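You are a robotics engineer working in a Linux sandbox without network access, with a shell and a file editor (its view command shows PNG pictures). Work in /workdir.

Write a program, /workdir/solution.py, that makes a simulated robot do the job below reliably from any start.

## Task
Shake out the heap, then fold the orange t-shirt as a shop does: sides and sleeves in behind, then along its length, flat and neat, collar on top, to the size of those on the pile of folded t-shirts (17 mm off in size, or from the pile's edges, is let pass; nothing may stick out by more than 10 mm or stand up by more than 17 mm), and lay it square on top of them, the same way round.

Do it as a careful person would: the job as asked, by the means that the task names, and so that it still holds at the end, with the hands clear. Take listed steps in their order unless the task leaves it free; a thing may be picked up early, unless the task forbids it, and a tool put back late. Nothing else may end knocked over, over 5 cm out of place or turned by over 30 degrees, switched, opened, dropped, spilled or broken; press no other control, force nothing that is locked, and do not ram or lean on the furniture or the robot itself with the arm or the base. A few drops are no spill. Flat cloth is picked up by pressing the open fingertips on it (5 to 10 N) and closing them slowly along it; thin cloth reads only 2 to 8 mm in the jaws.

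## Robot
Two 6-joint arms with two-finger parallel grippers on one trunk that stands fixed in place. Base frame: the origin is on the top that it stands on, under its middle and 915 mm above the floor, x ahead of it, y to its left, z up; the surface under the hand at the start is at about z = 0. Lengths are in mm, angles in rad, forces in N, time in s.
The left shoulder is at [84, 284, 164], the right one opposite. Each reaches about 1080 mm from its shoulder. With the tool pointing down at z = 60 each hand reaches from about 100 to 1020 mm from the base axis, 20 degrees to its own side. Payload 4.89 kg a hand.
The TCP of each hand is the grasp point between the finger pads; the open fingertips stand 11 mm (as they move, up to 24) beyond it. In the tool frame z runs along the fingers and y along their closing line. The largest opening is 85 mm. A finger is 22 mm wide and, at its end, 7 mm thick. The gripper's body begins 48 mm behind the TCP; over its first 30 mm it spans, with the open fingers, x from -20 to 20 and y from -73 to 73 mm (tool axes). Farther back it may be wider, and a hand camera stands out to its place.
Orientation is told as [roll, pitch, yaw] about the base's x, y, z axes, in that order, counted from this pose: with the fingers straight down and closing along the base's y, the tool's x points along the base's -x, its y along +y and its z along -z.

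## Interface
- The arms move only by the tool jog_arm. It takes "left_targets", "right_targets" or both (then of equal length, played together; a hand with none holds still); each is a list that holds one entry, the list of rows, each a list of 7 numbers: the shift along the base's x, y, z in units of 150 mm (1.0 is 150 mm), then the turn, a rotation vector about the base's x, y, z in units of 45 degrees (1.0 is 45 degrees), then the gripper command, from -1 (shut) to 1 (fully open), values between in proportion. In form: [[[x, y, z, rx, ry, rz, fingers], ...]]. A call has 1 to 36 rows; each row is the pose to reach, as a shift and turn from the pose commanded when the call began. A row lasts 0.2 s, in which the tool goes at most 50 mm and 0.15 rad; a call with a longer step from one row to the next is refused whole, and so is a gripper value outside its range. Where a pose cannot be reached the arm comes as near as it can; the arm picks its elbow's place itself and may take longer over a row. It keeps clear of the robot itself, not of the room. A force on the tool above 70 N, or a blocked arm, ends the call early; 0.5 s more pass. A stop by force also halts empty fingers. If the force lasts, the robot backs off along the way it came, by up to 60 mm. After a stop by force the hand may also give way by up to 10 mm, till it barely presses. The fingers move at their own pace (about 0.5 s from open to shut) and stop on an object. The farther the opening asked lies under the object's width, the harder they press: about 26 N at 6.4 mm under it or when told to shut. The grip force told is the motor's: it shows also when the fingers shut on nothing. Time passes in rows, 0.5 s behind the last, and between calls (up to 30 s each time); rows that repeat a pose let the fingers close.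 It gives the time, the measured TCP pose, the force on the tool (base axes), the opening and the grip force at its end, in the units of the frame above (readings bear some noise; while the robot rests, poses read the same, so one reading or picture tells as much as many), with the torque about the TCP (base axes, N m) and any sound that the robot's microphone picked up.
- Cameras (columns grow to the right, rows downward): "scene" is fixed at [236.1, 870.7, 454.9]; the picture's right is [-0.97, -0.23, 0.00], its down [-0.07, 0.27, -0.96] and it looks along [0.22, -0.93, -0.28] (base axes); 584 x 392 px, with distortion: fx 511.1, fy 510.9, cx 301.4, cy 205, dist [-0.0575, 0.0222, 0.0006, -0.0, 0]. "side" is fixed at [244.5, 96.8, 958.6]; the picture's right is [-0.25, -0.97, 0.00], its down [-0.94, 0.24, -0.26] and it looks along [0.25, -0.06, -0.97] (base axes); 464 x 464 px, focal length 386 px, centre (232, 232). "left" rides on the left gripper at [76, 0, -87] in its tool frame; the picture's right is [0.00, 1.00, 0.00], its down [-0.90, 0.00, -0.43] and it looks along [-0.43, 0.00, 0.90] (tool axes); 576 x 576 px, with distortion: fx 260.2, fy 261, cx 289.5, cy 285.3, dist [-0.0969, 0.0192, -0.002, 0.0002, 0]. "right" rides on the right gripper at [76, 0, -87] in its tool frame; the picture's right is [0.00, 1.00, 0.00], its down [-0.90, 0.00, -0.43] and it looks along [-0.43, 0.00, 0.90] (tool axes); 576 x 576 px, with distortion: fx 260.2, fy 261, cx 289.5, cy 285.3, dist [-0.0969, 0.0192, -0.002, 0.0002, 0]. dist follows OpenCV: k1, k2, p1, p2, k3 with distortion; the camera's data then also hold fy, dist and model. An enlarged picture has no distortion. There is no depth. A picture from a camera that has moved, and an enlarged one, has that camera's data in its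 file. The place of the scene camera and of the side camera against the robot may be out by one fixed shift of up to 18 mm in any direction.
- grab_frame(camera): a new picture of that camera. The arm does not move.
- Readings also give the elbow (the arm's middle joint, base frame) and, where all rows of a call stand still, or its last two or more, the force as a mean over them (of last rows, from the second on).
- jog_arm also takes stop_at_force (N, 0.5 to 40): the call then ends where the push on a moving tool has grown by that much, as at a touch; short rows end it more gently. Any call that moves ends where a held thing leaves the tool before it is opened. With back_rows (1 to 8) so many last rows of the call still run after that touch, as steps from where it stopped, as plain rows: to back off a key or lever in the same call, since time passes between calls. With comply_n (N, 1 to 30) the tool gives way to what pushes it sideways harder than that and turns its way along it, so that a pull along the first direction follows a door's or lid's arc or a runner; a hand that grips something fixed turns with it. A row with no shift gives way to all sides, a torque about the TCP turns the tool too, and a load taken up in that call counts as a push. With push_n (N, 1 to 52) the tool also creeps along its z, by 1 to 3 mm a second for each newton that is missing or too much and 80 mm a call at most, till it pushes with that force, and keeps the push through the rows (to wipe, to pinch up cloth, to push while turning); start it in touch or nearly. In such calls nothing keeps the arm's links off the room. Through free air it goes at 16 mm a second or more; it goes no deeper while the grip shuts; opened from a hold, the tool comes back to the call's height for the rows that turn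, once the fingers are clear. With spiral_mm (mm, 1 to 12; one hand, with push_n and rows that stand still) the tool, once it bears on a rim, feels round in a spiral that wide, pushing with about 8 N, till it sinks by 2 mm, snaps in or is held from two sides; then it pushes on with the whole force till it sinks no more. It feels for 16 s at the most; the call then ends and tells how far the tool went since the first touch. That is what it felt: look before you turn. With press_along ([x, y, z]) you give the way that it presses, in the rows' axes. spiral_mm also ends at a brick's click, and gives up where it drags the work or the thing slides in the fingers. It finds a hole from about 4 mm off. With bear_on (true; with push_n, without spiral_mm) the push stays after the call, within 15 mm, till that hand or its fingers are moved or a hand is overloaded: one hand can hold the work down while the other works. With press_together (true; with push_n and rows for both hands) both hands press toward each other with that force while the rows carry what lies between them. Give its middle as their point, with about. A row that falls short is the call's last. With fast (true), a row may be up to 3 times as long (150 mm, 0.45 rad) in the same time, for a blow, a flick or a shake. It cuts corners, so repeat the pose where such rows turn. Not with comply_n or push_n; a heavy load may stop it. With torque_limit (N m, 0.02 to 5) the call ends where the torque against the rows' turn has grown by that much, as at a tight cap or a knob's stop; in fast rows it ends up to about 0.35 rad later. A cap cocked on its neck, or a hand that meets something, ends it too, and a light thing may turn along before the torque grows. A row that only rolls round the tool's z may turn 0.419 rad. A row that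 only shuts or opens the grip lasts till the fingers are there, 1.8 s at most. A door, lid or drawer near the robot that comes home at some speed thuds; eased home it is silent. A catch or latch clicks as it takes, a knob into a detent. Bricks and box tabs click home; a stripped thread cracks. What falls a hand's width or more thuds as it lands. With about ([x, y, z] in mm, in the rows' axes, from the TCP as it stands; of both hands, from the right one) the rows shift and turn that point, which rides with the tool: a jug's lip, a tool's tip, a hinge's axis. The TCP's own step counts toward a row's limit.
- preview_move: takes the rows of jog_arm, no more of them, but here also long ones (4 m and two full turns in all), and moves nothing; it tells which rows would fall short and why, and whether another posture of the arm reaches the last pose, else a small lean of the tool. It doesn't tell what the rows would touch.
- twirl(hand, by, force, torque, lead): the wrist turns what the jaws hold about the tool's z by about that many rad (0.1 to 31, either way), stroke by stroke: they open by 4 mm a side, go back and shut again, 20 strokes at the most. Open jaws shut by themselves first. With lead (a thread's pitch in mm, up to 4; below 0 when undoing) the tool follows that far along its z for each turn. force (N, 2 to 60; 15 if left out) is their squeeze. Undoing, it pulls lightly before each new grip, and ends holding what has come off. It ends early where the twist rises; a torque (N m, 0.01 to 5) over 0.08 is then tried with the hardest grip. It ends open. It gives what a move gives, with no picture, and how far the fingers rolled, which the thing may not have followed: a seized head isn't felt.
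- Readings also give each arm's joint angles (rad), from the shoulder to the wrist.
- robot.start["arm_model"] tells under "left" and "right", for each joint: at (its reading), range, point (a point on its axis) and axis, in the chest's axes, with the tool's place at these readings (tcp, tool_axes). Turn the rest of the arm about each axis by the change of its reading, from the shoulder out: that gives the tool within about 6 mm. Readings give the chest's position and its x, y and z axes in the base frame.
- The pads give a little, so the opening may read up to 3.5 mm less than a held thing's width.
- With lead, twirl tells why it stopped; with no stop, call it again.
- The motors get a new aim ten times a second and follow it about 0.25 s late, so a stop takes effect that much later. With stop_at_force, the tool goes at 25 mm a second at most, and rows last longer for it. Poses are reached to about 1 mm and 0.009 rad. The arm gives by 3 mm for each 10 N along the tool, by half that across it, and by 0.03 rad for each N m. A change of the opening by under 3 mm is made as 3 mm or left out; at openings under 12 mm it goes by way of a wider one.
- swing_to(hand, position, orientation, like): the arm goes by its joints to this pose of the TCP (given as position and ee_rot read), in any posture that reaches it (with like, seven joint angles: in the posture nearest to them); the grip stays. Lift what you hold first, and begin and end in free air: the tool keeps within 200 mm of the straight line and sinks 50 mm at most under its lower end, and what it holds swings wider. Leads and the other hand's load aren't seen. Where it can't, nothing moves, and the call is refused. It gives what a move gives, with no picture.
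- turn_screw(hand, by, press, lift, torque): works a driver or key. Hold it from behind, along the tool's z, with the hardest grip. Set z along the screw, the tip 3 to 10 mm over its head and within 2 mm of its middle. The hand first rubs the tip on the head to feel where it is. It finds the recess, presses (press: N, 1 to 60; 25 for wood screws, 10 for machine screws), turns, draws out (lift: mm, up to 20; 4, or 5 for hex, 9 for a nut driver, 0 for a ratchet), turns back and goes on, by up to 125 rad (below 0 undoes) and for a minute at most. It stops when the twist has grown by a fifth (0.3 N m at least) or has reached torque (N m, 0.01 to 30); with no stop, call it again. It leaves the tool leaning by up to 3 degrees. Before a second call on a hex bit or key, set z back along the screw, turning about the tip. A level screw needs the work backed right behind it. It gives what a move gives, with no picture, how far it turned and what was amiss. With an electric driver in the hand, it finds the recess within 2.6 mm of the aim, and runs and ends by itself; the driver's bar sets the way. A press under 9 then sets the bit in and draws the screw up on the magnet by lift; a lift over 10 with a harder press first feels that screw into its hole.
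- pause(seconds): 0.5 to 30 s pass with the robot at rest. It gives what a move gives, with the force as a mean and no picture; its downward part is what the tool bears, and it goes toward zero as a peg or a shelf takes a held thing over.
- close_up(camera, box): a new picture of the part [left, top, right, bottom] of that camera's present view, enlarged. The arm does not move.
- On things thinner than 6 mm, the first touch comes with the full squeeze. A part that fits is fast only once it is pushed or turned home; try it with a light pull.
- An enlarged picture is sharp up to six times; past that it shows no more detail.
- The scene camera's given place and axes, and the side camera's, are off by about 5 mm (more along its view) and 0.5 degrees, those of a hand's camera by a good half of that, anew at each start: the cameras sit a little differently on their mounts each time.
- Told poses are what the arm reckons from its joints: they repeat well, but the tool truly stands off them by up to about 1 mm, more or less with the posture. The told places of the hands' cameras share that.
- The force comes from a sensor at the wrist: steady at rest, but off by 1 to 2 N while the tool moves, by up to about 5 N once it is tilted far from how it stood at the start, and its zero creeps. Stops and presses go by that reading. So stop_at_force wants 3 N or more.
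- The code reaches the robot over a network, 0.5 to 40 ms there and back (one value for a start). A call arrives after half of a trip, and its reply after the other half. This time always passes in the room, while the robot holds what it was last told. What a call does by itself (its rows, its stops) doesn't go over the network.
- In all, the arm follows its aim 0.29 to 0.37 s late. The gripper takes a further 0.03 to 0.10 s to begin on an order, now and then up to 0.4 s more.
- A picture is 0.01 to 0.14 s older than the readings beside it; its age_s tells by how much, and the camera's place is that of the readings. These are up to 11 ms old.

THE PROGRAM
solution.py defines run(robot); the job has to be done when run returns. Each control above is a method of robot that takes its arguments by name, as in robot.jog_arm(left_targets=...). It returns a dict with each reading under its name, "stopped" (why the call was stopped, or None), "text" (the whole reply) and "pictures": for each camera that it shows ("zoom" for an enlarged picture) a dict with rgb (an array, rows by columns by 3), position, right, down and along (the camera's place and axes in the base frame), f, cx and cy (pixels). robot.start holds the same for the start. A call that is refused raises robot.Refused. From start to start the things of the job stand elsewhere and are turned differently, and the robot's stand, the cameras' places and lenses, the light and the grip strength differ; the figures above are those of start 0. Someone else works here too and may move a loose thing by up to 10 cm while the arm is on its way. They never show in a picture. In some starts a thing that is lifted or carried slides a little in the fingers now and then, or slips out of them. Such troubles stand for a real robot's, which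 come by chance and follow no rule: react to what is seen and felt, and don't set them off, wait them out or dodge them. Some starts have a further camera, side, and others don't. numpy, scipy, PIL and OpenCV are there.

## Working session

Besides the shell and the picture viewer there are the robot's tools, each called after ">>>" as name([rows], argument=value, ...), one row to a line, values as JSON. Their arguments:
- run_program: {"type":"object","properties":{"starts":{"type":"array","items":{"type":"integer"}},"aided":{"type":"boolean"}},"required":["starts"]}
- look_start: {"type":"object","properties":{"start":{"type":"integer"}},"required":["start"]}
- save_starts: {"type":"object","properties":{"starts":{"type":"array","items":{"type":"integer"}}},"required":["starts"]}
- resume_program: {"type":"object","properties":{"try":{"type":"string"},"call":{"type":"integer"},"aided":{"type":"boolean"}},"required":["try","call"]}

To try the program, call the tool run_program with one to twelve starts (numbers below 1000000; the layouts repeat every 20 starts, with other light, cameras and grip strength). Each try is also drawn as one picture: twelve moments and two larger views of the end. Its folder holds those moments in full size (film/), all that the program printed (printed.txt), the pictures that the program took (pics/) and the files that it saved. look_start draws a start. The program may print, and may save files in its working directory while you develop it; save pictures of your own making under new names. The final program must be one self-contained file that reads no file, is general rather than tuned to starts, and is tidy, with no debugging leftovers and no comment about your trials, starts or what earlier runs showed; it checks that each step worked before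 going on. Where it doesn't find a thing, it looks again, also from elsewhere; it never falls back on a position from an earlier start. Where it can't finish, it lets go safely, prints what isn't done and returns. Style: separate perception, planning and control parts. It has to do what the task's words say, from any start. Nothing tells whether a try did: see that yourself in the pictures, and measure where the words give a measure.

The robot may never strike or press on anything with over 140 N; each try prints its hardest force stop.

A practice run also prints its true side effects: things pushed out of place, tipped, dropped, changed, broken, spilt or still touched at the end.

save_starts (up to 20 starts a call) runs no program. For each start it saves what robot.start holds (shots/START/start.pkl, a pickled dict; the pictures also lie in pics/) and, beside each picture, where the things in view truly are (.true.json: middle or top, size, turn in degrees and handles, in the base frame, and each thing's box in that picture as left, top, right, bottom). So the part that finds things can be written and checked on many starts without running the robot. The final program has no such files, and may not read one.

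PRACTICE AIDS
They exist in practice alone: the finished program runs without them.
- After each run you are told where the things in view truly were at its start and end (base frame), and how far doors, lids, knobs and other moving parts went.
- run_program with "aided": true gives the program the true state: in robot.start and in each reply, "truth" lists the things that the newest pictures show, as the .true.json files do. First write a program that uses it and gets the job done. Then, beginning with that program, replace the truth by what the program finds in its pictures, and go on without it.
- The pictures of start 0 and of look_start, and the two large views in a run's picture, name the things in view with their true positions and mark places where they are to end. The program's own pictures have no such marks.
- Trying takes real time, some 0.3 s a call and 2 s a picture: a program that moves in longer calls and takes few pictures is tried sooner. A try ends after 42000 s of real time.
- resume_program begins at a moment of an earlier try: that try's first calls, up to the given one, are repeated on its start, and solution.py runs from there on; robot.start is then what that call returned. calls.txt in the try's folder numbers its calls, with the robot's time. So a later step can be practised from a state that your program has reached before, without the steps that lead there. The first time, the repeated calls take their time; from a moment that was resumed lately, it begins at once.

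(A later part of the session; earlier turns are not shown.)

```bash
cd /workdir; cat src/a_base.py src/b_cam.py
```

```text
"""Shake out a heaped t-shirt, fold it as a shop does and lay it on the pile.

Lengths are in mm and angles in rad, in the robot's base frame.
"""
import contextlib
import copy
import itertools
import re

import cv2
import numpy as np
from scipy import ndimage as ndi
from scipy.optimize import least_squares
from scipy.spatial import cKDTree
from scipy.spatial.transform import Rotation

HANDS = ("left", "right")
SIDE = {"left": 1, "right": -1}
OTHER = {"left": "right", "right": "left"}


class Setback(Exception):
    """A step did not work out."""


def unit(v):
    return np.asarray(v, float) / (np.linalg.norm(v) + 1e-12)


def normal(v):
    return np.array([-v[1], v[0]])


def heading(v):
    return np.arctan2(v[1], v[0])


def wrap(angle):
    return (angle + np.pi) % (2 * np.pi) - np.pi


def turn(angle):
    c, s = np.cos(angle), np.sin(angle)
    return np.array([[c, -s], [s, c]])


# ---------------------------------------------------------------- perception

def project(picture, points):
    """The pixels of points in a picture; far outside it for points that it cannot show."""
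    d = np.asarray(points, float) - picture["position"]
    depth = d @ np.asarray(picture["along"], float)
    x, y = (d @ np.asarray(picture[axis], float) / np.maximum(depth, 1.0) for axis in ("right", "down"))
    r2 = x * x + y * y
    hidden = (depth <= 1) | (r2 > 3.5)
    if picture.get("dist") is not None:
        k1, k2, p1, p2, k3 = picture["dist"]
        k = 1 + r2 * (k1 + r2 * (k2 + r2 * k3))
        x, y = x * k + 2 * p1 * x * y + p2 * (r2 + 2 * x * x), y * k + p1 * (r2 + 2 * y * y) + 2 * p2 * x * y
    pixels = np.stack([picture["f"] * x + picture["cx"], picture.get("fy", picture["f"]) * y + picture["cy"]], -1)
    return np.where(hidden[..., None], -1e4, pixels)


class Grid:
    """A part of the counter, divided into cells, as seen from straight above."""

    def __init__(self, x_range, y_range, cell=2.0):
        self.corner, self.cell = np.array([x_range[1], y_range[1]], float), cell
        self.shape = (round(np.ptp(x_range) / cell), round(np.ptp(y_range) / cell))
        self.points = self.corner - cell * np.moveaxis(np.indices(self.shape), 0, -1)

    def cells(self, points):
        return (self.corner - points) / self.cell

    def colours(self, picture, z):
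        """The picture laid on the level z."""
        pixels = project(picture, np.dstack([self.points, np.full(self.shape, z)])).astype(np.float32)
        return cv2.remap(np.ascontiguousarray(picture["rgb"]), pixels[..., 0], pixels[..., 1], cv2.INTER_LINEAR)

    def view(self, picture, z):
        """The tones on the level z against the counter's (green to red, blue to red, red), and which cells are seen."""
        rgb = self.colours(picture, z)
        seen = rgb.sum(-1) > 45
        tones = np.log(rgb + 3.0) @ np.array([[-1, -1, 1], [1, 0, 0], [0, 1, 0]])
        counter = tones[seen & (tones[..., 0] > -0.5) & (tones[..., 0] < -0.1)]
        tones -= np.median(counter, 0) if len(counter) else 0
        glaring = rgb[..., 0] > 251  # red at its limit hides how red a thing is
        tones[..., 0] += 4 * glaring * np.minimum(ndi.maximum_filter(tones[..., 0], 3) + 0.04, 0)
        return tones, seen

    def depth(self, mask):
        """How far each cell lies inside a region; negative outside."""
        inner, outer = (cv2.distanceTransform(m.astype(np.uint8), cv2.DIST_L2, 5) for m in (mask, ~mask))
        return np.where(mask, inner - 0.5, 0.5 - outer).clip(-200, 200) * self.cell


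def hue(tones):
    """How much greener than the counter a tone is, whatever its saturation."""
    return tones[..., 0] - 0.4 * tones[..., 1]


def orange(tones, seen):
    return ndi.binary_opening(seen & (tones[..., 0] + 2 * hue(tones) < -0.4) & (tones[..., 0] < -0.1), np.ones((2, 2)))


def cool(tones, seen):
    return ndi.binary_opening(seen & (tones[..., 1] - tones[..., 0] > 0.18) & (tones[..., 1] > 0.4) & (tones[..., 2] < -0.3), np.ones((5, 5)))


def largest(mask):
    count, labels, stats, _ = cv2.connectedComponentsWithStats(mask.astype(np.uint8))
    return labels == 1 + np.argmax(stats[1:, cv2.CC_STAT_AREA]) if count > 1 else mask


def resample(ring, step):
    """Evenly spaced points round a closed outline, counter-clockwise, and their outward normals."""
    if cv2.contourArea(ring.astype(np.float32), True) < 0:
        ring = ring[::-1]
    ring = np.vstack([ring, ring[:1]])
    run = np.r_[0, np.cumsum(np.linalg.norm(np.diff(ring, axis=0), axis=1))]
    at = np.arange(0, run[-1] - step / 2, step)
    points = np.stack([np.interp(at, run, ring[:, k]) for k in (0, 1)], 1)
    along = np.roll(points, -2, 0) - np.roll(points, 2, 0)
    along /= np.linalg.norm(along, axis=1, keepdims=True) + 1e-9
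    return points, np.stack([along[:, 1], -along[:, 0]], 1)


class Outline:
    """The orange shirt's silhouette on a level, from one picture or several. Its print may bridge gaps of twice that much."""

    def __init__(self, pictures, grid, z=3.0, bridge=50.0):
        self.grid, total, weight, printed = grid, 0.0, 1e-6, False
        for picture in pictures:
            tones, seen = grid.view(picture, z)
            plain, blue = orange(tones, seen), tones[..., 1]
            nearby = ndi.binary_fill_holes(grid.depth(grid.depth(plain) > -bridge) > bridge)
            ink = ndi.binary_opening(seen & nearby & ~plain & ((blue > 0.35) | (blue < -0.4)), np.ones((3, 3)))
            cloth = ndi.binary_fill_holes(largest(plain | (nearby & (grid.depth(ink) > -12))))
            total = total + seen * grid.depth(cloth).clip(-15, 15)
            weight = weight + seen
            printed = printed | ((grid.depth(cloth) > 5) & (blue > 0.1))
        self.mask = ndi.binary_fill_holes(largest(total / weight > 0))
        self.points = grid.points[self.mask]
        self.area = len(self.points) * grid.cell ** 2
        if self.area < 12000:
            raise Setback("the shirt is not in view")
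        self.middle = self.points.mean(0)
        self.print = grid.points[printed & self.mask]
        self.shows_front = len(self.print) > 80
        self.depths = grid.depth(self.mask)
        ring = max(cv2.findContours(self.mask.astype(np.uint8), cv2.RETR_EXTERNAL, cv2.CHAIN_APPROX_NONE)[0], key=len)
        self.edge, self.normals = resample(ndi.gaussian_filter1d(grid.points[ring[:, 0, 1], ring[:, 0, 0]], 1.0, 0, mode="wrap"), 6.0)
        self.edge += self.normals * grid.cell / 2

    def depth(self, points):
        cells = np.moveaxis(self.grid.cells(np.asarray(points, float)), -1, 0)
        return ndi.map_coordinates(self.depths, cells.reshape(2, -1), order=1, mode="nearest").reshape(cells.shape[1:])

    def rim(self, inside, out, reach=200.0):
        """Where the outline is left on the way from a point inside it in the direction out."""
        steps = np.arange(0, reach)
        outside = np.nonzero(self.depth(inside + steps[:, None] * out) < 0)[0]
        return inside + out * (steps[outside[0]] if len(outside) else reach)

    def tip(self, point):
        """The outline's point next to a given one, and the way that the cloth points there."""
        end = self.edge[np.argmin(np.linalg.norm(self.edge - point, axis=1))]
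        return end, unit(end - self.points[np.linalg.norm(self.points - end, axis=1) < 45].mean(0))

    def tips(self):
        """Points of the outline well apart from each other, first those that stand out farthest and thinnest."""
        crowd, found = cKDTree(self.points).query_ball_point(self.edge, 35, return_length=True), []
        for point in self.edge[np.argsort(0.5 * crowd - np.linalg.norm(self.edge - self.middle, axis=1))]:
            if all(np.linalg.norm(point - other) > 70 for other in found):
                found.append(point)
        return found

    def filled(self):
        """The points within the outline's convex hull."""
        hull = cv2.convexHull(np.argwhere(self.mask)[:, ::-1].astype(np.int32))
        return self.grid.points[cv2.fillConvexPoly(np.zeros(self.mask.shape, np.uint8), hull, 1) > 0]


# The flat shirt's pattern: u runs across it, v along it from the collar's top.
HALF_PATTERN = np.array([(157, -436), (159, -300), (165, -182), (208, -189), (252, -107), (138, -42), (51, 0), (30, -11)], float)
PATTERN = np.vstack([HALF_PATTERN, HALF_PATTERN[::-1] * [-1, 1]])
HEM_CORNER, ARMPIT, CUFF, SLEEVE_TIP, SHOULDER = HALF_PATTERN[[0, 2, 3, 4, 5]]
LENGTH = -HEM_CORNER[1]
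EDGE, EDGE_NORMALS = resample(PATTERN, 6.0)
FABRIC = np.array([(u, v) for u in np.arange(-258, 259, 4.0) for v in np.arange(-438, 3, 4.0)
                   if cv2.pointPolygonTest(PATTERN.astype(np.float32), (u, v), False) >= 0])
BODY_EDGE = (abs(EDGE[:, 0]) < 130) | (EDGE[:, 1] < -205)
PRINT = np.array([0.0, -172.0])
CHEST = (abs(FABRIC - PRINT) < [80, 64]).all(1)


class Lay:
    """The pattern placed on the counter and folded along straight lines."""

    def __init__(self, angle, shift, folds=(), matched=0.0):
        self.angle, self.shift, self.folds, self.matched = angle, np.asarray(shift, float), folds, matched
        self.across, self.up = turn(angle).T

    def flat(self, fabric):
        return np.asarray(fabric, float) @ turn(self.angle).T + self.shift

    def own(self, points):
        return (points - self.shift) @ turn(self.angle)

    def place(self, fabric):
        points = self.flat(fabric)
        for out, level in self.folds:
            points = points - np.clip(2 * (points @ out - level) - 6, 0, None)[..., None] * out
        return points

    def layered(self, site, radius):
        """Whether a site of the pattern is folded away, or other parts are folded over or under it."""
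        near = np.linalg.norm(self.place(FABRIC) - self.flat(site), axis=1) < radius
        strangers = np.count_nonzero(near & (np.linalg.norm(FABRIC - site, axis=1) > radius + 20))
        return strangers > 14 or np.linalg.norm(self.place(site) - self.flat(site)) > 10


def likely_lays(outline):
    """Placings of the pattern that many of the outline's points vote for."""
    between = heading(outline.normals.T)[:, None] - heading(EDGE_NORMALS.T)
    pivot, angles = np.array([0, -LENGTH / 2]), np.radians(np.arange(0, 360, 3))
    votes = np.zeros((len(angles), 100, 100), np.float32)
    for k, angle in enumerate(angles):
        i, j = np.nonzero(np.cos(between - angle) > 0.97)
        bins = np.rint((outline.edge[i] - (EDGE[j] - pivot) @ turn(angle).T - outline.middle) / 6 + 50).astype(int)
        np.add.at(votes[k], tuple(bins[((bins >= 0) & (bins < 100)).all(1)].T), 1)
        votes[k] = cv2.GaussianBlur(votes[k], (0, 0), 1.0)
    peaks = np.argwhere((votes == ndi.maximum_filter(votes, (5, 9, 9), mode="wrap")) & (votes > 0.25 * votes.max()))
    peaks = peaks[np.argsort(-votes[tuple(peaks.T)])[:40]]
    return [Lay(angles[k], outline.middle + (np.array([i, j]) - 50) * 6 - turn(angles[k]) @ pivot) for k, i, j in peaks]


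def snug(outline, lay):
    """The placing, moved so that the pattern's edge lies best on the outline."""
    tree = cKDTree(outline.edge)
    for reach in (16, 12, 9, 7, 6):
        points = lay.flat(EDGE)
        distance, nearest = tree.query(points)
        near = (distance < reach) & (((EDGE_NORMALS @ turn(lay.angle).T) * outline.normals[nearest]).sum(1) > 0.8)
        if near.sum() < 8:
            break
        middle, out = points[near].mean(0), outline.normals[nearest[near]]
        arm = points[near] - middle
        slopes = np.c_[out, (arm[:, 0] * out[:, 1] - arm[:, 1] * out[:, 0]) / 100]
        misses = ((outline.edge[nearest[near]] - points[near]) * out).sum(1)
        step = np.linalg.solve(slopes.T @ slopes + 0.5 * np.eye(3), slopes.T @ misses)
        lay = Lay(lay.angle + step[2] / 100, turn(step[2] / 100) @ (lay.shift - middle) + middle + step[:2], (), 6.0 * near.sum())
    return lay


def straight_edges(outline):
    """The outline's straight stretches, which may be folds, as outward normals and levels."""
    lines, ring = [], outline.edge.astype(np.float32)
    for points, slack, least in ((ring, 9, 45), (cv2.convexHull(ring, clockwise=False)[:, 0], 6, 70)):
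        corners = cv2.approxPolyDP(points, slack, True)[:, 0]
        for a, b in zip(corners, np.roll(corners, -1, 0)):
            length, out = np.linalg.norm(b - a), -normal(unit(b - a))
            run = (ring - a) @ unit(b - a)
            near = ring[(run > 0) & (run < length) & (abs((ring - a) @ out) < 25) & (outline.normals @ out > 0.85)]
            if length > least and len(near) > 4:
                line = cv2.fitLine(near, cv2.DIST_HUBER, 0, 0.01, 0.01)[:, 0]
                out = normal(line[:2]) * np.sign(normal(line[:2]) @ out)
                if not any(out @ o > 0.999 and abs(o @ line[2:] - level) < 5 for o, level in lines):
                    lines.append((out, out @ line[2:]))
    return lines


def read_lay(outline):
    """The placing of the pattern, with up to three folds, that explains the outline best."""
    lines, coarse = straight_edges(outline), outline.mask[1::3, 1::3]

    def covered(points):
        cells = np.clip((outline.grid.cells(points - 1) / 3).astype(int), 0, np.array(coarse.shape) - 1)
        mask = np.zeros_like(coarse)
        mask[tuple(cells.T)] = True
        return mask

    def misfit(lay):
        points = lay.place(FABRIC)
        wrong = np.count_nonzero(covered(points) != coarse) + 3 * np.count_nonzero(printed & ~covered(points[CHEST]))
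        return 36.0 * wrong + 1200 * len(lay.folds) - 8 * lay.matched

    def with_folds(lay):
        for _ in range(3):
            edge = lay.place(EDGE)
            folded = [Lay(lay.angle, lay.shift, lay.folds + (line,), lay.matched) for line in lines
                      if (edge @ line[0]).max() > line[1] + 18]
            best = min([lay] + folded, key=misfit)
            if best is lay:
                break
            lay = best
        return lay

    printed = covered(outline.print)
    lays = sorted((snug(outline, lay) for lay in likely_lays(outline)), key=lambda lay: -lay.matched)
    return min(map(with_folds, lays[:20]), key=misfit)


class Block:
    """Something folded to a rectangle: its middle, the way its collar points, its size and top."""

    def __init__(self, middle, up, width, length, top=0.0):
        self.middle, self.up, self.left = middle, up, normal(up)
        self.width, self.length, self.top = width, length, top

    def at(self, along, aside=0.0):
        return self.middle + self.up * along + self.left * aside

    def own(self, points):
        """How far points lie from its middle towards the collar and to the left."""
        return np.moveaxis((points - self.middle) @ np.c_[self.up, self.left], -1, 0)


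def box_round(points, up):
    """The rectangle round points whose length runs about along up, turned to fit their sides."""
    def spans(direction):
        return np.percentile(points @ np.c_[direction, normal(direction)], [1.5, 98.5], axis=0)
    up = min((turn(a) @ up for a in np.radians(np.arange(-12, 12.1, 0.5))), key=lambda d: np.prod(np.diff(spans(d), axis=0)))
    ends = np.percentile(points @ up, [0.02, 99.98]) + [-1, 1]
    sides = spans(up)[:, 1]
    return Block(up * ends.mean() + normal(up) * sides.mean(), up, np.ptp(sides) / 0.97, np.ptp(ends))


COLLAR_POINTS, ROUNDING = 6.0, 7.5  # what a folded shirt's top face lacks of its whole size


def find_pile(pictures, grid):
    """The top shirt of the pile: the cool-coloured rectangle on which the pictures agree."""
    def region(z):
        masks = [cool(*grid.view(picture, z)) for picture in pictures]
        count, labels, stats, _ = cv2.connectedComponentsWithStats(np.all(masks, 0).astype(np.uint8))
        for k in np.argsort(-stats[1:, cv2.CC_STAT_AREA]) + 1:
            points = grid.points[labels == k].astype(np.float32)
            size = sorted(cv2.minAreaRect(points)[1])
            if 140 < size[0] and size[1] < 300 and len(points) * grid.cell ** 2 > 0.8 * np.prod(size):
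                either = ndi.binary_propagation(labels == k, mask=np.any(masks, 0) & (grid.depth(labels == k) > -25))
                return len(points) / either.sum(), z, points
        return 0.0, z, None

    agreement, level, points = max(map(region, np.arange(16.0, 80, 4)), key=lambda found: found[0])
    if agreement < 0.85:
        return None
    _, size, degrees = cv2.minAreaRect(points)
    block = box_round(points, turn(np.radians(degrees) + (size[1] > size[0]) * np.pi / 2)[:, 0])
    along, _ = block.own(points)
    if np.sum(along > block.length / 2 - 16) > np.sum(along < 16 - block.length / 2):
        block = Block(block.middle, -block.up, block.width, block.length)
    return Block(block.at(4), block.up, block.width + 2 * ROUNDING, block.length + COLLAR_POINTS + ROUNDING, level)


def things_round(pile, pictures, grid):
    """Points on whatever stands beyond the pile or hangs over its end: no picture shows the counter or the pile behind them."""
    along, aside = pile.own(grid.points)
    beyond = (along > pile.length / 2 - 70) & (along < pile.length / 2 + 150) & (abs(aside) < pile.width / 2 + 40)
    points = []
    for z in (110.0, 150.0):
        views = [grid.view(picture, z) for picture in pictures]
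        foreign = [seen & ((abs(hue(tones)) > 0.17) | (tones[..., 2] < -1)) & (grid.depth(cool(tones, seen)) < -6) for tones, seen in views]
        filled = ndi.binary_opening(np.all(foreign, 0), np.ones((5, 5)))
        points += [(*point, z) for point in grid.points[beyond & filled & ~ndi.binary_erosion(filled, border_value=1)][::2]]
    return np.reshape(points, (-1, 3))


def things_on(grid, pictures, outline):
    """Points on low things that stand on the counter: sharp edges, other than the shirt's, on which two pictures agree above it."""
    sharpness = 0.0
    for z in (30, 38, 46, 54):
        a, b = (np.dstack([ndi.gaussian_filter(np.log(grid.colours(picture, z) + 3.0), (1.3, 1.3, 0), order) for order in ((1, 0, 0), (0, 1, 0))])
                for picture in pictures)
        sharpness = np.maximum(sharpness, np.minimum(np.linalg.norm(a, axis=-1), np.linalg.norm(b, axis=-1)) * ((a * b).sum(-1) > 0))
    labels, _ = ndi.label((sharpness > 2.3 * np.median(sharpness)) & (outline.depth(grid.points) < -35), np.ones((3, 3)))
    edges = (np.bincount(labels.ravel()) > 50)[labels] & (labels > 0)
    points = grid.points[::3, ::3][edges[::3, ::3]]
    return np.c_[points, np.full(len(points), 35.0)]


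def side_reach(outline, block, side):
    """How far one side of a folded shirt lies from its middle, row by row up to the shoulder."""
    along, aside = block.own(outline.points)
    return np.array([(side * aside[abs(along - row) < 6]).max(initial=0) for row in np.arange(15 - block.length / 2, block.length / 2 - 40, 12)])


def ragged(outline, block):
    """How far anything sticks out at the sides of a folded shirt."""
    return max(reach.max() - np.median(reach) for reach in (side_reach(outline, block, side) for side in (1, -1)))


def shoulder_drop(outline, block):
    """How far the corners lie behind the collar; a hem that shows beyond the shoulders fills them."""
    along, aside = block.own(outline.points)
    return along.max() - np.mean([along[side * aside > np.median(side_reach(outline, block, side)) - 12].max() for side in (1, -1)])


def hem_line(outline, strip):
    """A point on the hem of a shirt whose sides are folded in."""
    ends = [outline.rim(strip.at(-120, aside), -strip.up) for aside in np.linspace(-70, 70, 8)]
    return strip.at(np.median(strip.own(np.array(ends))[0]))


def overhangs(outline, pile):
    """How far a shirt reaches beyond each of the pile's four edges."""
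    along, aside = pile.own(outline.edge)
    return np.array([along.max(), -along.min(), aside.max(), -aside.min()]) - np.repeat([pile.length, pile.width], 2) / 2


def pile_showing(pictures, grid, laid, z):
    """How far the pile's top shirt is seen to reach out from under a shirt that lies on it."""
    along, aside = laid.own(grid.points)
    beyond = np.maximum(abs(along) - laid.length / 2, abs(aside) - laid.width / 2)
    blue = np.all([cool(*grid.view(picture, z)) for picture in pictures], 0)
    return beyond[ndi.binary_propagation(blue & (beyond < 12), mask=blue)].max(initial=0)


class Relief:
    """How far the top of a folded shirt stands over its middle height: the levels on which close pictures of its weave agree."""

    def __init__(self, pictures, block, base):
        self.grid = Grid(*(block.middle[:, None] + [-140, 140]), 1.0)
        levels = base + np.arange(3, 58, 1.5)
        scores = np.array([self.agreement(pictures, z) for z in levels])
        heights = ndi.median_filter(levels[scores.argmax(0)], 5)
        along, aside = block.own(self.grid.points)
        inside = (abs(along) < block.length / 2 - 8) & (abs(aside) < block.width / 2 - 6)
        labels, _ = ndi.label(ndi.binary_opening(inside & (scores.max(0) > 0.3) & (ndi.morphological_gradient(heights, 3) < 3.1), np.ones((3, 3))))
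        known = (labels > 0) & (np.bincount(labels.ravel()) > 500)[labels]
        self.rise = np.where(known, heights - np.median(heights[known]), 0) if known.any() else 0.0 * heights

    def agreement(self, pictures, z):
        def blurred(image, sigma):
            return cv2.GaussianBlur(image, (0, 0), sigma)

        textures = []
        for picture in pictures:
            light = np.log(self.grid.colours(picture, z).sum(-1, dtype=np.float32) + 10)
            detail = blurred(light, 0.8) - blurred(light, 3.0)
            textures.append(detail / np.sqrt(blurred(detail ** 2, 3.0) + 1e-5))
        return blurred(np.min([blurred(a * b, 2.0) for a, b in itertools.combinations(textures, 2)], 0), 2.5)

    def bumps(self, least):
        """The spots that rise more than that, highest first."""
        rise = self.rise.copy()
        while rise.max() > least:
            spot = self.grid.points[rise == rise.max()][0]
            near = np.linalg.norm(self.grid.points - spot, axis=-1) < 45
            yield self.grid.points[near & (rise > rise.max() - 2)].mean(0)
            rise[near] = 0


def cloth_near(picture, grid, spot, out):
    """Whether the picture shows cloth on the counter round a spot, or a little behind it."""
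    along, aside = Block(spot, out, 0, 0).own(grid.points)
    return np.count_nonzero(orange(*grid.view(picture, 3.0)) & (along > -40) & (along < 35) & (abs(aside) < 35)) > 80
```

```bash
cd /workdir; cat src/c_arms.py src/e_rig.py
```

```text
# ---------------------------------------------------------------- planning
# A hand's state is [x, y, z, yaw, lean x, lean y, opening]: the fingers point down, turned by
# yaw about the vertical, then swung towards the horizontal direction lean by its length.

TOOL_DOWN = np.diag([-1.0, 1.0, -1.0])
OPEN = 85.0


def state(xy, z, yaw=0.0, opening=OPEN, lean=(0.0, 0.0)):
    return np.array([xy[0], xy[1], z, yaw, lean[0], lean[1], opening], float)


def changed(s, by=(0, 0, 0), **new):
    """A copy of a hand's state, shifted and with some of its parts replaced."""
    s = s.copy()
    s[:len(by)] += by
    for name, value in new.items():
        s[{"xy": slice(0, 2), "z": 2, "yaw": 3, "lean": slice(4, 6), "opening": 6}[name]] = value
    return s


def attitude(s):
    return Rotation.from_rotvec([s[5], -s[4], 0.0]) * Rotation.from_rotvec([0.0, 0.0, s[3]])


def tip_reach(opening):
    """How far the fingertips stand beyond the tool's point."""
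    return float(np.interp(opening, [0, 15, 30, 45, 60, 85], [24.2, 24.2, 23.8, 21.8, 19.0, 10.9]))


def tip_of(s):
    """The middle between the fingertips of a hand's state."""
    return s[:3] - attitude(s).apply([0, 0, tip_reach(s[6])])


def fingertips(point, yaw, lean=(0.0, 0.0), opening=0.0):
    """The state that puts the middle between the fingertips at a point."""
    s = state(point[:2], point[2], yaw, opening, lean)
    return changed(s, attitude(s).apply([0, 0, tip_reach(opening)]))


def eased(s):
    """A leaning hand's state, raised so that its lowest corner goes hardly deeper than an upright hand's."""
    dip = abs(attitude(s).as_matrix()[2, :2]) @ (11.0, s[6] / 2 + 3)
    return changed(s, (0, 0, max(dip - 3, 0)))


def gaps(a, a_radii, b, b_radii):
    """The least gap between two sets of capsules, each given by its two ends and its radius."""
    u, v = (a[:, 1] - a[:, 0])[:, None], (b[:, 1] - b[:, 0])[None]
    w = a[:, None, 0] - b[None, :, 0]
    uu, uv, vv = (u * u).sum(-1) + 1e-6, (u * v).sum(-1), (v * v).sum(-1) + 1e-6
    uw, vw = (u * w).sum(-1), (v * w).sum(-1)
    s = np.clip((uv * vw - vv * uw) / (uu * vv - uv * uv + 1e-6), 0, 1)
    t = np.clip((uv * s + vw) / vv, 0, 1)
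    s = np.clip((uv * t - uw) / uu, 0, 1)
    return (np.linalg.norm(w + s[..., None] * u - t[..., None] * v, axis=-1) - a_radii[:, None] - b_radii).min(initial=np.inf)


class Arm:
    """One arm, elbow up, as a chain of capsules."""

    RADII = np.array([62, 60, 50, 58, 42, 42, 42, 42, 26, 22, 16.0])
    POST, POST_RADIUS = np.array([[[0, 0, 0], [0, 0, 900.0]]]), np.array([45.0])
    FAR, LOW = 686.0, 90.0  # the hand does not go both that far ahead and that low: other things stand there

    def __init__(self, start, hand):
        model = start["arm_model"][hand]
        points = np.array(model["point"]) + start["chest position"]
        across = np.array(model["axis"][1])
        self.side, self.base = SIDE[hand], points[0]
        self.upper, self.fore = (np.linalg.norm(np.cross(points[j] - points[i], across)) for i, j in ((1, 3), (3, 4)))
        self.offsets = (points[[1, 4, 5]] - self.base) @ across
        self.things = np.zeros((0, 4))
        self.link = abs((points[6] - points[5]) @ model["axis"][5])
        self.tool = (np.array(model["tcp"]) + start["chest position"] - points[5]) @ model["tool_axes"][2]

    def shape(self, s):
        """The capsules for a hand's state, and the room left to the arm's own limits."""
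        p = s[:3]
        x, y, z = (attitude(s).as_matrix() @ TOOL_DOWN).T
        wrist = p - self.tool * z
        radius = np.linalg.norm((wrist - self.base)[:2])
        azimuth = heading(wrist - self.base) - np.arcsin(np.clip(self.offsets[2] / radius, -1, 1))
        out = np.array([np.cos(azimuth), np.sin(azimuth), 0.0])
        across = np.array([-out[1], out[0], 0.0])
        ahead = unit(np.cross(z, across))
        knee = wrist - self.link * ahead
        r, h = (knee - self.base) @ out, knee[2] - self.base[2]
        span = np.hypot(r, h)
        bend = np.arccos(np.clip((span ** 2 - self.upper ** 2 - self.fore ** 2) / (2 * self.upper * self.fore), -1, 1))
        slope = np.arctan2(r, h) - np.arctan2(self.fore * np.sin(bend), self.upper + self.fore * np.cos(bend))
        elbow = self.base + self.upper * (np.sin(slope) * out + [0, 0, np.cos(slope)])
        root = knee + across * (self.offsets[1] - self.offsets[2])
        offset, knuckle = self.offsets[0] * across, (38 + 0.12 * s[6]) * y
        parts = np.array([
            (self.base * [1, 1, 0], self.base), (self.base, self.base + offset), (self.base + offset, elbow + offset),
            (elbow + offset, elbow), (elbow, root), (root + 15 * self.side * across, knee),
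            (knee - 15 * ahead, wrist), (wrist - 15 * z, p - 85 * z),
            (p - 55 * z + knuckle, p - 55 * z - knuckle), (p - 95 * z + 30 * x, p - 95 * z + 76 * x),
            (p + s[6] / 2 * y, p - s[6] / 2 * y)])
        roll = np.arctan2(-x @ np.cross(ahead, z), -x @ ahead)
        roll = s[3] - azimuth + wrap(roll - s[3] + azimuth)
        room = min(self.upper + self.fore - span + 5, span - 145, radius - abs(self.offsets[2]),
                   200 * (3.05 - abs(roll)), 200 * (slope + 1.6), 100 * (0.95 - abs(z @ across)),
                   gaps(parts[5:], self.RADII[5:], parts[:3], self.RADII[:3]),
                   gaps(parts[2:], self.RADII[2:], self.POST, self.POST_RADIUS) + 10,
                   (parts[4:10, :, 2].min(1) - self.RADII[4:10]).min() + 10,
                   (np.maximum(self.FAR - parts[7:, :, 0], parts[7:, :, 2] - self.LOW) - self.RADII[7:, None]).min(),
                   gaps(parts[6:], self.RADII[6:], np.stack([self.things[:, :3]] * 2, 1), self.things[:, 3]))
        return parts, room


def route(start, legs, step):
    """Both hands' rows through the legs. A leg gives states by hand, and may set its "step" or "rows"."""
    rows = {hand: [start[hand]] for hand in HANDS}
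    for leg in legs:
        moves = {hand: leg.get(hand, rows[hand][-1]) - rows[hand][-1] for hand in HANDS}
        pace, twist = leg.get("step", step), 0.42 if step > 50 else 0.14
        need = max(max(np.linalg.norm(m[:3]) / pace, (abs(m[3]) + np.linalg.norm(m[4:6])) / twist) for m in moves.values())
        count = max(int(np.ceil(need - 1e-6)), leg.get("rows", 1))
        for hand in HANDS:
            first = rows[hand][-1]
            rows[hand] += [changed(first + moves[hand] * k / count, opening=(first + moves[hand])[6]) for k in range(1, count + 1)]
    return {hand: np.array(rows[hand][1:]) for hand in HANDS}


def apart(a, b):
    """The gap between two arms' capsules; the robot wants more of it round the shoulders, upper arms and fingers."""
    radii = Arm.RADII + np.r_[0, 18, 14, np.zeros(7), 6]
    return gaps(a, radii, b, radii)


class Body:
    """Both arms, for telling how much room a path leaves them."""

    SAFE, AMPLE = 12.0, 24.0

    def __init__(self, start):
        self.arms = {hand: Arm(start, hand) for hand in HANDS}
        self.things = {}

    def avoid(self, where, points, radius):
        self.things[where] = np.c_[points, np.full(len(points), radius)]
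        for arm in self.arms.values():
            arm.things = np.vstack(list(self.things.values()))

    def strain(self, room):
        return max(self.AMPLE + 4 - room, 0) ** 2 / 100

    def rooms(self, path, lag=1):
        """The room in each row, also if one arm runs so many rows behind the other."""
        shapes = {hand: [self.arms[hand].shape(s) for s in path[hand]] for hand in HANDS}
        rooms, count = [room for hand in HANDS for _, room in shapes[hand]], len(path["left"])
        for i in range(count):
            for j in range(max(i - lag, 0), min(i + lag + 1, count)):
                rooms.append(apart(shapes["left"][i][0], shapes["right"][j][0]) + (-5 if i == j else 10))
        return np.array(rooms)

    def room(self, plan):
        legs = [{hand: leg[hand] for hand in HANDS if hand in leg} for leg in plan.legs()]
        return self.rooms(route(legs[0], legs, 90.0), 0).min()

    def safe(self, groups):
        """The safe plans, group by group: those with ample room in their order, then the others by their room."""
        for plans in groups:
            tight = []
            for plan in plans:
                room = self.room(plan)
                if room > self.AMPLE:
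                    yield plan
                elif room > self.SAFE:
                    tight.append((room, plan))
            yield from (plan for _, plan in sorted(tight, key=lambda entry: -entry[0]))


# ---------------------------------------------------------------- control

class Rig:
    """Moves both hands along checked paths and keeps track of what they were told."""

    def __init__(self, robot):
        self.robot, self.reply, self.body = robot, robot.start, Body(robot.start)
        self.at = {hand: state((0, 0), 0, opening=min(OPEN, robot.start[hand + "_width"])) for hand in HANDS}
        self.adopt_measured()

    def adopt_measured(self):
        for hand in HANDS:
            turned = Rotation.from_euler("xyz", self.reply[hand + "_ee_rot"])
            fingers = turned.apply([0, 0, -1.0])
            s = changed(self.at[hand], lean=unit(fingers[:2]) * np.arccos(np.clip(-fingers[2], -1, 1)))
            s[:3] = self.reply[hand + "_position"]
            s[3] += (attitude(s).inv() * turned).as_rotvec()[2]
            self.at[hand] = s

    def width(self, hand):
        return self.reply[hand + "_width"]

    def holds(self, hand):
        return self.at[hand][6] < 5 and self.width(hand) > 0.6

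    def force(self, hand):
        return np.array(self.reply[hand + "_ft_force"])

    def picture(self, hand):
        return self.robot.grab_frame(camera=hand)["pictures"][hand]

    def close_up(self, hand, point, half):
        """An enlarged picture of what lies round a point."""
        picture = self.picture(hand)
        middle, reach = project(picture, point), half * picture["f"] / np.linalg.norm(point - picture["position"])
        box = np.clip([middle - reach, middle + reach], 0, picture["rgb"].shape[1::-1]).astype(int)
        return self.robot.close_up(camera=hand, box=box.ravel().tolist())["pictures"]["zoom"]

    def clear(self, path):
        return self.body.rooms(path).min() >= min(Body.SAFE - 4, self.body.rooms(route(self.at, [{}], 1.0)).min() - 1)

    def reaches(self, legs, step):
        """Whether the robot itself finds nothing against the legs, once it is at the first one."""
        path, lead = route(legs[0], legs, step), 5
        for first in range(0, len(path["left"]), 30):
            states = {hand: [*np.linspace(self.at[hand], path[hand][first], lead)[1:], *path[hand][first:first + 31]] for hand in HANDS}
            with contextlib.suppress(self.robot.Refused):
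                text = self.robot.preview_move(**self.targets(states))["text"]
                if any(int(row) > lead for rows in re.findall(r"fall short: row ([\d, ]+)", text) for row in re.findall(r"\d+", rows)):
                    return False
        return True

    def play(self, path, **options):
        """Runs a path. Gives why it ended early, or None."""
        moving = [hand for hand in HANDS if not np.allclose(path[hand], self.at[hand])] or HANDS
        done, count = 0, len(path["left"])
        while done < count:
            end = min(done + 36, count)
            while max(abs(path[hand][done:end, 3] - self.at[hand][3]).max() for hand in moving) > 2.6:
                end -= 1
            try:
                self.reply = self.robot.jog_arm(**self.targets({hand: path[hand][done:end] for hand in moving}), **options)
            except self.robot.Refused as refusal:
                return str(refusal)
            self.at = {hand: path[hand][end - 1].copy() for hand in HANDS}
            trouble = self.reply["stopped"] or ("out of reach" if "out of reach" in self.reply["text"] else None)
            if trouble:
                self.reply = self.robot.pause(seconds=0.5)
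                self.adopt_measured()
                return trouble
            done = end
        return None

    def targets(self, states):
        """States, by hand, as the rows that the robot takes."""
        def row(s, origin):
            turned = (attitude(s) * attitude(origin).inv()).as_rotvec()
            return np.r_[(s[:3] - origin[:3]) / 150, turned / (np.pi / 4), np.clip(s[6] / OPEN * 2 - 1, -1, 1)].tolist()

        return {hand + "_targets": [[row(s, self.at[hand]) for s in states[hand]]] for hand in states}

    def move(self, *legs, step=45.0, **options):
        """Runs the legs if they are clear; steps of over 50 mm make a fast move."""
        path = route(self.at, legs, step)
        if not self.clear(path):
            raise Setback("the arms have no room for a move")
        trouble = self.play(path, **options, **({"fast": True} if step > 50 else {}))
        if trouble and "stop_at_force" not in options:
            self.back_off(path)
            raise Setback(trouble)
        return trouble

    def back_off(self, path):
        """After a stop, goes a few rows back along the path."""
        row = np.argmin(sum(np.linalg.norm(path[hand][:, :3] - self.at[hand][:3], axis=1) for hand in HANDS))
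        self.play(route(self.at, [{hand: changed(path[hand][max(row - 2, 0)], opening=self.at[hand][6]) for hand in HANDS}], 30.0))

    def travel(self, goals, step=110.0):
        """Takes free hands to their goals: together, in turn, or by way of their own sides."""
        raised = {hand: changed(self.at[hand], z=max(self.at[hand][2], 110)) for hand in goals}
        above = {hand: changed(goals[hand], z=max(goals[hand][2], 110)) for hand in goals}
        aside = {hand: state((380, SIDE[hand] * 330), 380, opening=goals[hand][6]) for hand in goals}
        in_turn = [[{hand: above[hand]} for hand in order if hand in goals] for order in (HANDS, HANDS[::-1])]
        for middle in ([above], *in_turn, [aside, above], *([aside, *legs] for legs in in_turn)):
            legs, now = [], dict(self.at)
            for leg in (raised, *middle, goals):
                if not all(np.allclose(s, now[hand]) for hand, s in leg.items()):
                    legs.append(leg)
                    now.update(leg)
            if not legs:
                return
            if self.clear(route(self.at, legs, step)):
                self.move(*legs, step=step)
                return
        raise Setback("the arms have no way to a place")
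```

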